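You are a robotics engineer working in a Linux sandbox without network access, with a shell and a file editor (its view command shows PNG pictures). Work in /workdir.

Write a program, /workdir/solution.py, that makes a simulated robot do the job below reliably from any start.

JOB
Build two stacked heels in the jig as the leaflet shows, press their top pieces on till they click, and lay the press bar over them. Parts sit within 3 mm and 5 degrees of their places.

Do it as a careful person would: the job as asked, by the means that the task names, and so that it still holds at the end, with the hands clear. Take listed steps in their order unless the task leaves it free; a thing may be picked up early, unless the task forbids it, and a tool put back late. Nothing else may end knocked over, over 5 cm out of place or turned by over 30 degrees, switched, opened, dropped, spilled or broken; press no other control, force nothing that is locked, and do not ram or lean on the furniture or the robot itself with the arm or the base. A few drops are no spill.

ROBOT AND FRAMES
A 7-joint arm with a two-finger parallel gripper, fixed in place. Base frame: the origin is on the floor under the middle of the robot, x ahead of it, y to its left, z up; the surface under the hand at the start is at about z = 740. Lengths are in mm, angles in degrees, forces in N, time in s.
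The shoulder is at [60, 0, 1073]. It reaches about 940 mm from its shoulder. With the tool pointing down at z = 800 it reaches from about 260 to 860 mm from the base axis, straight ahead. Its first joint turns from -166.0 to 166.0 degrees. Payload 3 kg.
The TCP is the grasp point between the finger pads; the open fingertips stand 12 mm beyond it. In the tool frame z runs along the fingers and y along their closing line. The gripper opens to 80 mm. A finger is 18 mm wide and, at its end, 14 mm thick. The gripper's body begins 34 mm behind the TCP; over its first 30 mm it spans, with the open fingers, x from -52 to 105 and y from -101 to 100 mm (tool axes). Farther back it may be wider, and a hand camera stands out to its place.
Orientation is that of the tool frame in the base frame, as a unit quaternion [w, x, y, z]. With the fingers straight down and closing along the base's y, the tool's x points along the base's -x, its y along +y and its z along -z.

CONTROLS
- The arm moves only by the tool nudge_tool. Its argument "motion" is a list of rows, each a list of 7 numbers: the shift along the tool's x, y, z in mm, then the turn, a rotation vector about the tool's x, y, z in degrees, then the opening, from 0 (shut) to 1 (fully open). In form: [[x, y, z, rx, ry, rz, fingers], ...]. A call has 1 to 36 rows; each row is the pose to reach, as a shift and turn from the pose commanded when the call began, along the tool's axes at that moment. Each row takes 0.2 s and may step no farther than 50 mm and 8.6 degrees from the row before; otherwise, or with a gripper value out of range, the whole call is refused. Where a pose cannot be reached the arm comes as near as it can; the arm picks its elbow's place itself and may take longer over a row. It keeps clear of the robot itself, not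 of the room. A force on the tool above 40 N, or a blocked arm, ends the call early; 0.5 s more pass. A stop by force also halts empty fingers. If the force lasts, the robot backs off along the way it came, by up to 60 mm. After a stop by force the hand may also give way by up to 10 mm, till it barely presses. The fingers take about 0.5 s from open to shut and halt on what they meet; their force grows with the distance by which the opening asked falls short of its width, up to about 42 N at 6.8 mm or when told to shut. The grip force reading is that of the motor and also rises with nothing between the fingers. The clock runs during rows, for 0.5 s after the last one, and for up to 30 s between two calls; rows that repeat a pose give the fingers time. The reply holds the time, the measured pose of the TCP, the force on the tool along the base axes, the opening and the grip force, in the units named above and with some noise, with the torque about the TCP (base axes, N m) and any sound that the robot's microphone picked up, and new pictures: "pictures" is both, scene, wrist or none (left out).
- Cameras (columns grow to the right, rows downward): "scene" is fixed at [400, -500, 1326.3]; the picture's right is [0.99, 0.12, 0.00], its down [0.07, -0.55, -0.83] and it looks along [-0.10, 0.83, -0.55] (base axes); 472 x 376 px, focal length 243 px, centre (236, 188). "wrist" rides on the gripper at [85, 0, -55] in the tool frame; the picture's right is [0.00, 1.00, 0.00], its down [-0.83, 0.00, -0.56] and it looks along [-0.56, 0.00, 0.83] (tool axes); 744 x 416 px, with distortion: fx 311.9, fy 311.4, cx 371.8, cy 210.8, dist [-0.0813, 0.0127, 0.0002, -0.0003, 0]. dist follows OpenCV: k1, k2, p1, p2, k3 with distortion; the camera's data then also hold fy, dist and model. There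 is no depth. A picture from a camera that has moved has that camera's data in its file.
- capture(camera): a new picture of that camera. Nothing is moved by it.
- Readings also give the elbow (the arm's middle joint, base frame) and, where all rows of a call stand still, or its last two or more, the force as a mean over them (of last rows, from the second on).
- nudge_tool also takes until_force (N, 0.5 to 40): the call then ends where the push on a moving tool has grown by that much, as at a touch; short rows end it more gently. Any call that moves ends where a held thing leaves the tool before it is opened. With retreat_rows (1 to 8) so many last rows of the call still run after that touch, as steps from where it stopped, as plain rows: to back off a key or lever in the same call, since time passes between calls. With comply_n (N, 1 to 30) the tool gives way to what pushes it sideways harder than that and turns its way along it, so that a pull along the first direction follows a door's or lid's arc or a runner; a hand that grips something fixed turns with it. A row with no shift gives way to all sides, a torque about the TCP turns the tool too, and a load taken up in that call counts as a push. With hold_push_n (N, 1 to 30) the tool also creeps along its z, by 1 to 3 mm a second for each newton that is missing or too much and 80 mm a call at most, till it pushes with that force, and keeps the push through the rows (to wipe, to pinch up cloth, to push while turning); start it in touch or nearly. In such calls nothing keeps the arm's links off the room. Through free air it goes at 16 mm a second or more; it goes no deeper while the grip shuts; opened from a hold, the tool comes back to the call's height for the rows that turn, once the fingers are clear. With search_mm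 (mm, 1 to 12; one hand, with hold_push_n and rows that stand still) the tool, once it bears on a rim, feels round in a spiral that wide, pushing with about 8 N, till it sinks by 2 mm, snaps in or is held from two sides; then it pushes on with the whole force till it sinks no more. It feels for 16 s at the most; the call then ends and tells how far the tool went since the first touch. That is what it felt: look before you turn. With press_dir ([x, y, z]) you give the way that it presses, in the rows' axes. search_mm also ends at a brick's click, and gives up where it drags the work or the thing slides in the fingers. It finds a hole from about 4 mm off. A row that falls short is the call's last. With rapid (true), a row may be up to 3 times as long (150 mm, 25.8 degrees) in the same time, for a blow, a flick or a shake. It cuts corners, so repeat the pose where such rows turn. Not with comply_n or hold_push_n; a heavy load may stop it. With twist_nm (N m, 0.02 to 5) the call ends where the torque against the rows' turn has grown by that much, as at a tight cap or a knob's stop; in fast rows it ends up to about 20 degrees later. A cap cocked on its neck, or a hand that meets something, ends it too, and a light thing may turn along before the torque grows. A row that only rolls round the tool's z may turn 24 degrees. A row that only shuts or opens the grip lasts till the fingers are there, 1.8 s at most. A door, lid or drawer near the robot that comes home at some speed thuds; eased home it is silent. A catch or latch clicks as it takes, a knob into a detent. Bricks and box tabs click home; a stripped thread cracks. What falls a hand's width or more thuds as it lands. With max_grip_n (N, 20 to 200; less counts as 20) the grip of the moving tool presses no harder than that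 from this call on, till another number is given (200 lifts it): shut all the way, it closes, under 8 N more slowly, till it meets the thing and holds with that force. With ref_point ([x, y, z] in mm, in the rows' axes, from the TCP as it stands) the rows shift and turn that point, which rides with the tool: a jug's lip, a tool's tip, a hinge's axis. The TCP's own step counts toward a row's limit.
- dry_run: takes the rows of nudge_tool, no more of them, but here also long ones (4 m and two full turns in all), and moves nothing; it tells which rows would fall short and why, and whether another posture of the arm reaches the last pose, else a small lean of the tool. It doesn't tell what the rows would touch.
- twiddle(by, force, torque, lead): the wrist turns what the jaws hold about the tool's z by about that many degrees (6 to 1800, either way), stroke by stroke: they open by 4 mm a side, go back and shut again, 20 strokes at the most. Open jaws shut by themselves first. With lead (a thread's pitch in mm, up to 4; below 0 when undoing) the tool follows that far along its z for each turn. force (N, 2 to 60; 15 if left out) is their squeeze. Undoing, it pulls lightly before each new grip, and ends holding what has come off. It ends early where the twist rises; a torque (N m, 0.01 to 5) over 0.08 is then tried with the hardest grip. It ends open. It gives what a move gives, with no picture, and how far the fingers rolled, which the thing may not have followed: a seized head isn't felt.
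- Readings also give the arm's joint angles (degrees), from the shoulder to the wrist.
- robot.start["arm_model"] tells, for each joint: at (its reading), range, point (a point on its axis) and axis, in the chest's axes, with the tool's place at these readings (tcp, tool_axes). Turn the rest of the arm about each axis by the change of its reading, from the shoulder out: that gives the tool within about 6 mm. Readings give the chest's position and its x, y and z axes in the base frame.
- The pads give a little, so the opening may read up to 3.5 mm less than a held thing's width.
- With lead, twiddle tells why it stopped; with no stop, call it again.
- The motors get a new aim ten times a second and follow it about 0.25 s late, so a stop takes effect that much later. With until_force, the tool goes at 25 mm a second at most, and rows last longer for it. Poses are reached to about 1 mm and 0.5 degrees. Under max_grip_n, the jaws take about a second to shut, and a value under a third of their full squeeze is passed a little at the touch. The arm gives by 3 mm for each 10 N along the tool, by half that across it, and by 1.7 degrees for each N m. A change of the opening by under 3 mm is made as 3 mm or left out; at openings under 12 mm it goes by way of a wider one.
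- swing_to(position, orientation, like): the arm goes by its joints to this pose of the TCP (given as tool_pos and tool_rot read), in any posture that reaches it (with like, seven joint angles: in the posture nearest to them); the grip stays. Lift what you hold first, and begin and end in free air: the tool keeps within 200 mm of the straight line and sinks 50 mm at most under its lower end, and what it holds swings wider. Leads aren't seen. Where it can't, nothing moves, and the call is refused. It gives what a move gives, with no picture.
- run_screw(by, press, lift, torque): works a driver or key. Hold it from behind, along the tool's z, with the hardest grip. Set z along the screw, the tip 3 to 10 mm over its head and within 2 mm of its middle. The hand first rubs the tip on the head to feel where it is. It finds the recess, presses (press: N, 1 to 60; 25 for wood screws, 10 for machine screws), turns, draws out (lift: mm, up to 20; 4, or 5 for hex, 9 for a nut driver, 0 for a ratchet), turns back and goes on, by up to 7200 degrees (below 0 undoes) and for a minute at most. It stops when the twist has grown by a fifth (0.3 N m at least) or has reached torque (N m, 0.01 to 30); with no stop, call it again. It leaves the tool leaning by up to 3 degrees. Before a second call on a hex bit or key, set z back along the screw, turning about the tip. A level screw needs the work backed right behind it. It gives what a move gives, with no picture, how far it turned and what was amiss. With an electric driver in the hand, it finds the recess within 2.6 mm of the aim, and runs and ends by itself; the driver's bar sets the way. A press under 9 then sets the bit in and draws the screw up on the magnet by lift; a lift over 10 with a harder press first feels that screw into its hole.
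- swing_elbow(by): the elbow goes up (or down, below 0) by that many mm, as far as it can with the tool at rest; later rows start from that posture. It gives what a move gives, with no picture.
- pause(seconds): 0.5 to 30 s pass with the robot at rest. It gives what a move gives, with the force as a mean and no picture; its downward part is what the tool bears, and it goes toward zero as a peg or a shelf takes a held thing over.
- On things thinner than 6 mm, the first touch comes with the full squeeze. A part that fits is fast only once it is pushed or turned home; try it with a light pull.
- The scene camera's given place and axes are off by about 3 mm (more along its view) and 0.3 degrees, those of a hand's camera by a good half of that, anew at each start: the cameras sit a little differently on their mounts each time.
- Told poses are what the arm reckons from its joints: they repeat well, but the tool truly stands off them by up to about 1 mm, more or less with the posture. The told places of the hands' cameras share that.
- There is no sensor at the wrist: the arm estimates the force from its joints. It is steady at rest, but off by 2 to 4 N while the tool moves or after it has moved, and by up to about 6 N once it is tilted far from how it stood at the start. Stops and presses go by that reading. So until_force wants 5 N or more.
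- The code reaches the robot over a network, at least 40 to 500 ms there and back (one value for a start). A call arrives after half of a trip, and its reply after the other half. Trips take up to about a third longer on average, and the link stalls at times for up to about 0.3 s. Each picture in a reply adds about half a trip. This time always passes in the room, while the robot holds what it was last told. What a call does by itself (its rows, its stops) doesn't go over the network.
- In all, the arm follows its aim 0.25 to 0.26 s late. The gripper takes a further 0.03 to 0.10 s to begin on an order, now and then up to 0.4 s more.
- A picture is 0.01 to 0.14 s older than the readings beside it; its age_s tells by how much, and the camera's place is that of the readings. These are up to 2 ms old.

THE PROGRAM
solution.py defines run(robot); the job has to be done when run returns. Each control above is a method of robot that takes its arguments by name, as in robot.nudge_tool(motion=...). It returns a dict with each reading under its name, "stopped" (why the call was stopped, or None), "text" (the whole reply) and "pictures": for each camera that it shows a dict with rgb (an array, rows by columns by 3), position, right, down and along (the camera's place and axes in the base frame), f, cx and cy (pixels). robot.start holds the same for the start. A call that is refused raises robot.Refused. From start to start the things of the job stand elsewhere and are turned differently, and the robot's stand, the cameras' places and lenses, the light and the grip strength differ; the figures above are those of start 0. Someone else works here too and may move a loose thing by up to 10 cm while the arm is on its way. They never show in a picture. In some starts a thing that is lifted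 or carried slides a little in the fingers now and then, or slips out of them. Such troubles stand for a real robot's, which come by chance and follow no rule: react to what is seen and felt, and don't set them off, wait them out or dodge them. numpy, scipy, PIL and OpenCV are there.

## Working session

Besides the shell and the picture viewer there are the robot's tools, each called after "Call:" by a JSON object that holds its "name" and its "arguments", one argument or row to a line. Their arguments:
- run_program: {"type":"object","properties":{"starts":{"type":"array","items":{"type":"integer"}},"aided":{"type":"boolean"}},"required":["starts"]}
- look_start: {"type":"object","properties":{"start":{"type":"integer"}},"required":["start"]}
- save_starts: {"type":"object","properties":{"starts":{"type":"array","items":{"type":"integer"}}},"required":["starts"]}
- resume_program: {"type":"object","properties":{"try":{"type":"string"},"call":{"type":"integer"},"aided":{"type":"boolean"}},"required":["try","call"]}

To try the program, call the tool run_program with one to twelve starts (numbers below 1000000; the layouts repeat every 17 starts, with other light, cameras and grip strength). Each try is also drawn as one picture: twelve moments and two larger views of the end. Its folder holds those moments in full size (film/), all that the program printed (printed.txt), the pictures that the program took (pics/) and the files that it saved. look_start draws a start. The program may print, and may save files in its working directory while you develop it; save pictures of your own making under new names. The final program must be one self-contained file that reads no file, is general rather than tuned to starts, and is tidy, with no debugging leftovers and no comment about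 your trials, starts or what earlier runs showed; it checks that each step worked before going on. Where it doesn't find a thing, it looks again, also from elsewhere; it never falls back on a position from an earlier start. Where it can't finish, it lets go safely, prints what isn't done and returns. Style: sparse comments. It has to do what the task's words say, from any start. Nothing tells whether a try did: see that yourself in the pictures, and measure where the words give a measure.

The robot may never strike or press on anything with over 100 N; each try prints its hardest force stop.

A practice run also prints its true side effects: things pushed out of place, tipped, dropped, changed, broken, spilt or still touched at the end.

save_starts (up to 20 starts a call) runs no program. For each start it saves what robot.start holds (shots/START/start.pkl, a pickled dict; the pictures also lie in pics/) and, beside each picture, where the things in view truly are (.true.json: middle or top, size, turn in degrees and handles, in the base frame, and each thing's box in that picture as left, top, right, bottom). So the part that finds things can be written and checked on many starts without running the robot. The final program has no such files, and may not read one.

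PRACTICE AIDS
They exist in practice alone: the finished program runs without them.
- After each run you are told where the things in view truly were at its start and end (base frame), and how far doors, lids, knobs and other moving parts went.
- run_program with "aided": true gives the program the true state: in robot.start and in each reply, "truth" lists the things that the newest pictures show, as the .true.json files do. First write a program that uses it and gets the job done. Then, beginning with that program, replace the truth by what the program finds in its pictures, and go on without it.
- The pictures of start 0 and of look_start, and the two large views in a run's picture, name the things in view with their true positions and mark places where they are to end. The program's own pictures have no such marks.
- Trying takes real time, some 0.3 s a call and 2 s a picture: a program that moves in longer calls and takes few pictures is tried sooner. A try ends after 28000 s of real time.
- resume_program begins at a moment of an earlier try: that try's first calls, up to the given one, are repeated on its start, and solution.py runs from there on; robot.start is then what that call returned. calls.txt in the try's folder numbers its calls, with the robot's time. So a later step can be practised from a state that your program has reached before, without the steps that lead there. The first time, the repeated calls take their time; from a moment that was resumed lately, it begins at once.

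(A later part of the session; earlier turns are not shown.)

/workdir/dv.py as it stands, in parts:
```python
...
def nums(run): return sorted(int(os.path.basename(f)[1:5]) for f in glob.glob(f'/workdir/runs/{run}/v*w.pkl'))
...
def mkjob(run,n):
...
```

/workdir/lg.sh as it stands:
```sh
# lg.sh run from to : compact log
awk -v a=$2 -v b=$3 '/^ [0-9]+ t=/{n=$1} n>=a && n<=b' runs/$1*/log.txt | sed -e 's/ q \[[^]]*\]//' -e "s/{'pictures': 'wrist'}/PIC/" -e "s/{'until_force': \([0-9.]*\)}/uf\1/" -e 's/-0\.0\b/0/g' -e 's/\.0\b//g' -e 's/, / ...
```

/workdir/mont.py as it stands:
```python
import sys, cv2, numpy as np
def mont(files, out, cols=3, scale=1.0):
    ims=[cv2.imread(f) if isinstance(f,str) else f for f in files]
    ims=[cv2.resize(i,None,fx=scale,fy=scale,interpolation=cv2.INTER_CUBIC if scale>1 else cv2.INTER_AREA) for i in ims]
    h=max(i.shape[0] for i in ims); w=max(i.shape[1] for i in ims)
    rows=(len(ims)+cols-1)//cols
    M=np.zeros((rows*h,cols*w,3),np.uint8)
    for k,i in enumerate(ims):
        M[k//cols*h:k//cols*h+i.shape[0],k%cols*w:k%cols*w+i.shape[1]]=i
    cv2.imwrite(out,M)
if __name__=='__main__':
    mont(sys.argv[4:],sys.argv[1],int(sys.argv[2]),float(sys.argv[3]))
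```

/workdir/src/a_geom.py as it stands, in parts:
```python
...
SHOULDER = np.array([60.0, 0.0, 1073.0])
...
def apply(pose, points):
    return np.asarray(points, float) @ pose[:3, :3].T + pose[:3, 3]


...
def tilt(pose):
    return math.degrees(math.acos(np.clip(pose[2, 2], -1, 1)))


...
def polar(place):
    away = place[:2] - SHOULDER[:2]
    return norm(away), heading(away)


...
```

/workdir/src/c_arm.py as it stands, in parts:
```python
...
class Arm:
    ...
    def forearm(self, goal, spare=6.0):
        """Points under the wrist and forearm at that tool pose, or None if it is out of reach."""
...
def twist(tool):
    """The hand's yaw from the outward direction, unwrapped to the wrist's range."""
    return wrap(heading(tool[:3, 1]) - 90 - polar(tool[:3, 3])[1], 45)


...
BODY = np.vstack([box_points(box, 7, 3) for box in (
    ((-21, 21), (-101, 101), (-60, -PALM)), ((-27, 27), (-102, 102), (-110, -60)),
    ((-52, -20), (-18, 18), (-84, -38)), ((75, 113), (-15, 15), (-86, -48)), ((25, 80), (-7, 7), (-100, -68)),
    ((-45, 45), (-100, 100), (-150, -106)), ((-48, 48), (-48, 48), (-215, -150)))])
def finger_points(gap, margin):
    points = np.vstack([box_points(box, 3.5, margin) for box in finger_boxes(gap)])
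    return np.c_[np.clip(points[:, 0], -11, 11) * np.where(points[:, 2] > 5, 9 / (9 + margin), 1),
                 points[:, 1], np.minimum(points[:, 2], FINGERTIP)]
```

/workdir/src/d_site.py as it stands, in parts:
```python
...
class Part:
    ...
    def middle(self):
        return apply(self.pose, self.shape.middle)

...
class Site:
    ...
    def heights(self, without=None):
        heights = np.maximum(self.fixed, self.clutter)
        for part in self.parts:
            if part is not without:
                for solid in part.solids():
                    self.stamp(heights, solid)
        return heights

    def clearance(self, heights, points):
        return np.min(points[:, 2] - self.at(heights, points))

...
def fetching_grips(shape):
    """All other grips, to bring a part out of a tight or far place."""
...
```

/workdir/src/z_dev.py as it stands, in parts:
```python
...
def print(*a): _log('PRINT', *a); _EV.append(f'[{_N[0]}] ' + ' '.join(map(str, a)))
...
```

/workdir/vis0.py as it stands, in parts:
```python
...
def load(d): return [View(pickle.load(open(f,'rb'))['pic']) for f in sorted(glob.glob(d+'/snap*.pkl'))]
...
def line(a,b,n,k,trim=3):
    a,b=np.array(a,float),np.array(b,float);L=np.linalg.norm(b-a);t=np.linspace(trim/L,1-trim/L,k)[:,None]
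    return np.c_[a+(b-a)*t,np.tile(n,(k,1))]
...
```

```bash
cd /workdir && python3 - <<'E'
from dv import *
ims=[]
for r in ('014_start3','014_start7'):
  for s in (-1,1):
    A=np.load(f'runs/{r}/cap{s}.npy'); im=np.full((400,400,3),255,np.uint8)
    for k in range(-2,3): cv2.line(im,(200+k*90,0),(200+k*90,400),(200,200,200));cv2.line(im,(0,200+k*90),(400,200+k*90),(200,200,200))
    for a in A:
        p=lambda q:(int(200+q[0]*90),int(200-q[1]*90)); c=(0,160,0) if a[8]<1.8 else (0,0,255)
        cv2.line(im,p(a),p(a[6:]),c);cv2.circle(im,p(a[6:]),4,c,-1)
    ims.append(im); print(r,s,A[:,3:6].std(0),(A[:,6:]-A[:,:6]).std(0),np.sort(A[:,8]).round(1)[::3])
mont(ims,'m1.png',4,1)
j=mkjob('013_start1',[n for n in nums('013_start1') if n>179][0])
p=[p for p in j.site.parts if p.shape.name=='tan lift' and p.middle[1]>500][0]
H=j.site.heights(p); print(p.middle,polar(p.middle))
for g in fetching_grips(p.shape):
    T=p.pose@g.tool
    tf=T[:3,3]-207*T[:3,2]-SHOULDER; al=tf@T[:3,2]; d=math.hypot(al,norm(tf-al*T[:3,2])-88)
    if d<722 and g.opening-g.width>10 and g.tool[0,3]<=0: print(g.tool[:3,3],round(twist(T)),round(180-tilt(T)),round(d,1),round(j.site.clearance(H,apply(T,BODY)),1),round(j.site.clearance(H,apply(T,finger_points(g.opening,.7))),1),j.arm.forearm(T) is not None,j.arm.forearm(T,-10) is not None)
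print(j.arm.limits.T)
E
grep -h "fit " runs/014_start3/log.txt | tail -n +4 | sed 's/  */ /g' | head -16
```

```text
014_start3 -1 [0.2  0.2  0.17] [0.44 0.44 1.98 0.11 0.14 0.07] [-0.3 -0.   0.1  0.2  0.4  2.9  3.8  4.1  4.2  4.3  4.4  4.8]
014_start3 1 [0.22 0.19 0.17] [0.42 0.42 1.93 0.12 0.15 0.11] [-0.1 -0.1 -0.   0.   0.2  0.3  2.6  3.2  3.6  3.8  4.1  4.4]
014_start7 -1 [0.18 0.21 0.19] [0.44 0.38 1.79 0.15 0.19 0.07] [-0.5 -0.2 -0.2 -0.1 -0.1 -0.   0.   0.2  0.3  3.3  3.5  3.9]
014_start7 1 [0.18 0.21 0.15] [0.51 0.52 2.03 0.14 0.11 0.11] [-0.1  0.1  0.1  0.3  3.3  3.4  4.   4.2  4.5  4.7  4.8  5. ]
[685.69 617.5  748.97] (np.float64(879.087341983461), 44.62253185559059)
[ 0.    8.7  16.49] 14 35 717.9 -13.4 1.5 False False
[ 0.    8.7  16.48] 14 40 713.3 -32.6 1.5 True True
[ 0.    8.7  16.38] 14 44 710.9 -36.3 1.5 True True
[ 0.    8.7  16.49] 194 35 717.9 13.6 1.5 False False
[ 0.    8.7  16.48] 194 40 713.3 7.9 1.5 False True
[ 0.    8.7  16.38] 194 44 710.9 3.4 1.5 False True
[-3.    8.7  16.49] 14 35 715.1 -18.6 1.5 True True
[-3.    8.7  16.48] 14 40 710.5 -28.6 1.5 True True
[-3.    8.7  16.38] 14 44 708.2 -40.8 1.5 True True
[-3.    8.7  16.49] 194 35 715.1 13.6 1.5 False True
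[-3.    8.7  16.48] 194 40 710.5 7.9 1.5 False True
[-3.    8.7  16.38] 194 44 708.2 3.4 1.5 False True
[-3.81  5.55 16.49] 152 35 721.2 13.6 1.5 False False
[-3.81  5.55 16.48] 152 40 716.1 7.9 1.5 False False
[-3.81  5.55 16.38] 152 44 713.1 3.4 1.5 True True
[-3.81  5.55 16.49] -28 35 721.2 -13.2 1.5 False False
[-3.81  5.55 16.48] -28 40 716.1 -23.6 1.5 False False
[-3.81  5.55 16.38] -28 44 713.1 -31.8 1.5 True True
[[-164.  -99. -164.    6. -164.  -33. -209.]
 [ 164.   99.  164.  174.  164.  179.  119.]]
 fit check_hold heel seat chg [ 0.14 -0.35 -0.07 0.09 -0.15 0.16] sup 0.90 seen 0.66
 fit check_hold heel seat chg [ 0.08 0.07 -0.1 0.18 -0.21 0.1 ] sup 0.80 seen 0.66
 fit _ins jig chg [ 0.27 -0.09 0.07 -0. 0. -0.09] sup 0.96 seen 0.36
 fit check_hold heel seat chg [ 0. 0.01 0.03 0.22 -0.28 -0.44] sup 0.76 seen 0.66
 fit _ins jig chg [ 0.45 -0.18 0.36 0. 0. -0.06] sup 0.92 seen 0.37
 fit check_hold heel seat chg [ 0.71 0.08 -0.22 -0.13 -0.55 -0.22] sup 0.80 seen 0.68
 fit _ins jig chg [ 0.51 -0.17 0.1 -0. 0. -0.06] sup 0.87 seen 0.36
 fit check_hold heel seat chg [ 0.26 0.18 -0.02 0.3 -0.84 -0.04] sup 0.88 seen 0.68
 fit _ins jig chg [ 0.42 -0.17 -0.01 -0. 0. -0.07] sup 0.90 seen 0.35
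 fit check_hold heel seat chg [ 0.08 0.26 0.1 0.3 -0.19 -0.34] sup 0.74 seen 0.68
 fit check_hold heel seat chg [ 0.06 0.3 -0.02 0.56 -0.34 -0.43] sup 0.74 seen 0.68
 fit _ins jig chg [ 0.29 -0.04 0.17 -0.01 0. -0.07] sup 0.99 seen 0.35
 fit check_hold heel seat chg [-0.23 -0.09 0.12 0.13 -0.22 -0.23] sup 0.78 seen 0.68
 fit _ins jig chg [ 0.21 -0.14 0.16 -0. 0.01 -0.06] sup 0.92 seen 0.37
 fit check_hold heel seat chg [-0.33 -0.31 -0.21 -0.18 0.95 0.57] sup 0.78 seen 0.68
 fit insert jig chg [ 0.48 -0.32 0.02 -0.01 0. -0.06] sup 0.90 seen 0.35
```

View /workdir/m1.png

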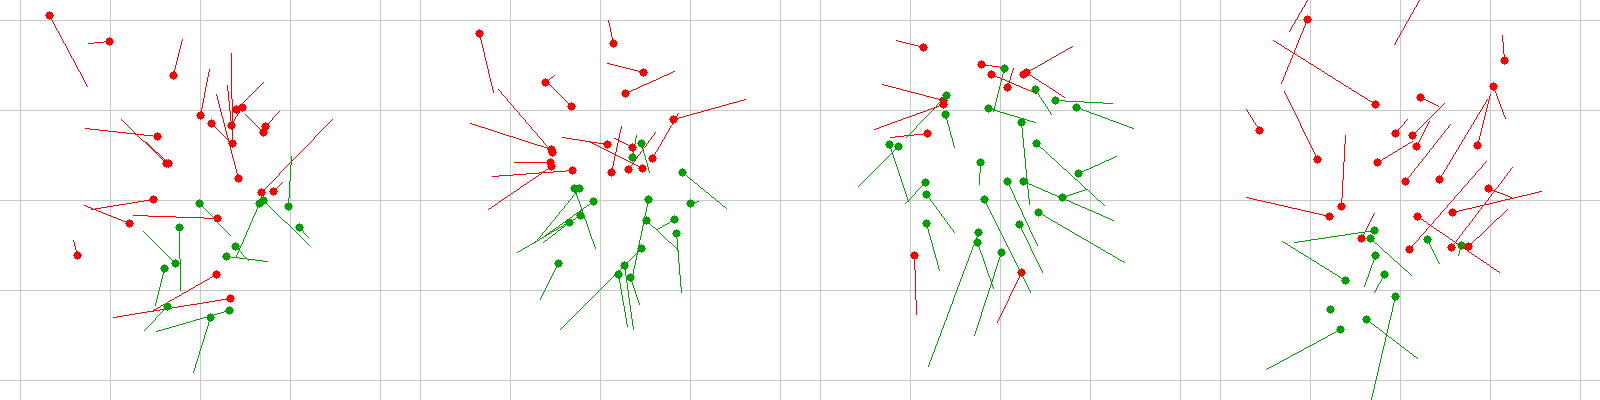

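```bash
cd /workdir && sh lg.sh 013_start0 270 277 | cut -c1-140; sh lg.sh 013_start2 434 442| cut -c1-140; grep -h -B2 "snap" runs/013*/log.txt | grep -o -E "\-> \[.*F \[[^]]*\]|TOUCH" | sed -E 's/-> \[[^,]*, [^,]*, //; s/\] F \[[^,]*, [^,]*, / F/' | tr '\n' ' '; echo; grep -h "fit insert" runs/013*/log.txt | grep -v jig | awk '{k=$3; s=$(NF-2); if(!(k in m)||s<m[k])m[k]=s} END{for(k in m)print k,m[k]}' | tr '\n' ' '
```

```text
 270 25x[-255.9 113.3 -79.8 -0.3 -0.4 162.2 0.4] -> [600 375.8 853.7] F [-1.1 -0.2 0.6] g 44.9 
 271 1x[0 0 0 0 0 0 0.4] PIC -> [599.8 376 853.5] F [-1.5 0.1 -0.3] g 44.9 
 truth heel lift 44 [ 62.7 5.45 100.35] yaw -0.9 tilt 1 [836 846]
 fit check_hold cream lift chg [ 1.63 -0.05 -1.39 -0.29 1.96 -1.46] sup 0.84 seen 0.72
 fit insert jig chg [ 0.35 0.51 -0.16 -0. 0.01 -0.04] sup 1.00 seen 0.24
 272 6x[2.1 -0.7 18.1 -0.2 -1.8 -1.3 0.4] uf8 -> [597.4 377.8 835.4] F [0.5 1 -0.5] g 44.9 
 273 2x[-0.8 -0.3 0 0.1 0.2 -0.5 0.4] uf8 -> [597.6 376.7 835.4] F [0.2 1.4 -0.1] g 44.9 
 274 10x[0.3 -0.1 10 0 0 0 0.4] uf8 -> [598.7 377.4 834] F [-1.2 1.7 0.2] g 44.9 row 8: TOUCH
PRINT blocked cream lift 0.6
 275 3x[-0.4 0.1 -12 0 0 0 0.4] -> [597.9 376.3 845.5] F [-1.9 1.1 -1.5] g 44.9 
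 276 1x[0 0 0 0 0 0 0.4] PIC -> [597.9 376.4 845.5] F [-2 1.1 -1.6] g 44.9 
 truth heel lift 44 [60.58 4.74 93.35] yaw 0.1 tilt 0 [829 839]
 fit check_hold cream lift chg [ 1.26 -0.04 -0.38 -0.19 -0.24 -0.29] sup 0.97 seen 0.72
 fit insert jig chg [ 0.35 0.59 -0.09 -0. 0.01 -0.04] sup 1.00 seen 0.23
 277 4x[2 0.3 9.6 -0.1 0.4 -0.3 0.4] uf8 -> [597.5 378.4 835.8] F [-1.4 0.7 0.6] g 44.9 
 434 26x[-2.1 -121.4 -107.2 0.3 0 -166.5 0.2] -> [498.3 400.1 881.9] F [0.4 -0.9 -2.4] g 25.9 
 435 1x[0 0 0 0 0 0 0.2] PIC -> [498.6 400 881.8] F [0.1 -0.4 -2.6] g 25.9 
 truth press bar 280 [ -3.03 -0.73 134.67] yaw 180 tilt 0 [866 883]
 fit check_hold press bar chg [ 0. -0.01 -0.16 0.01 -0.11 0.08] sup 0.94 seen 0.23
 fit insert jig chg [ 0.1 0.13 0.04 0. 0. -0.02] sup 1.00 seen 0.17
 436 5x[0 -0.3 12.7 -0.3 -0.2 -0.5 0.2] uf8 -> [498.8 400.1 869.6] F [-1 -0.7 -1.9] g 25.9 
 437 2x[-0.1 -0.2 0.5 0.1 0.1 0.5 0.2] uf8 -> [498.2 400.6 868.6] F [-0.3 -0.2 -2.9] g 25.9 
 438 10x[0 0 9.5 0 0 0 0.2] uf8 -> [498.6 400.5 866.4] F [0.3 1 -2.6] g 25.9 row 7: TOUCH
PRINT blocked press bar -0.7
 439 3x[0 0 -12 0 0 0 0.2] -> [498.5 401 877.9] F [0.5 -0.8 -2.4] g 25.9 
 440 1x[0 0 0 0 0 0 0.2] PIC -> [498.6 400.8 877.7] F [0.6 -0.8 -2.3] g 25.9 
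 truth press bar 280 [ -3.73 -0.02 130.67] yaw 180 tilt 0 [863 879]
 fit check_hold press bar chg [-0. -0.05 0.24 -0.01 -0.13 -0.01] sup 0.97 seen 0.23
 fit insert jig chg [-0.05 0.08 0.02 0. 0. -0.01] sup 1.00 seen 0.16
 441 4x[0.6 0.1 8.9 0.1 -0.1 0 0.2] uf8 -> [498.9 400.1 869.7] F [0.9 0.7 -1.7] g 25.9 
 442 11x[0 0 10.9 0 0 0 0.2] uf8 -> [500.4 399 861] F [3.9 -2.8 3.6] g 25.9 
834.1 F-1.6] 827.1 F-0.1] TOUCH 825.7 F24.4] 833.7 F2.7] 828.0 F7.4] 825.6 F28.6] 833.9 F0.9] 826.7 F1.5] TOUCH 825.7 F4.0] TOUCH 834.0 F-0.7] 826.8 F2.1] TOUCH 825.6 F3.0] TOUCH 835.3 F0.5] 827.6 F0.9] TOUCH 826.5 F3.1] TOUCH 833.6 F0.5] 826.4 F1.2] TOUCH 825.2 F2.4] TOUCH 834.6 F0.6] 826.7 F1.3] TOUCH 824.8 F24.6] 833.5 F1.2] 827.1 F2.6] TOUCH 825.1 F3.1] TOUCH 835.4 F2.9] 827.3 F6.7] 826.3 F4.3] TOUCH 834.1 F0.5] 827.2 F6.3] 824.9 F31.7] 834.2 F-0.4] 828.1 F0.8] TOUCH 826.6 F3.7] TOUCH 
press 0.93 brown 0.69 red 0.60 cream 0.65 tan 0.75 top 0.73 heel 0.77 green 0.65 
```

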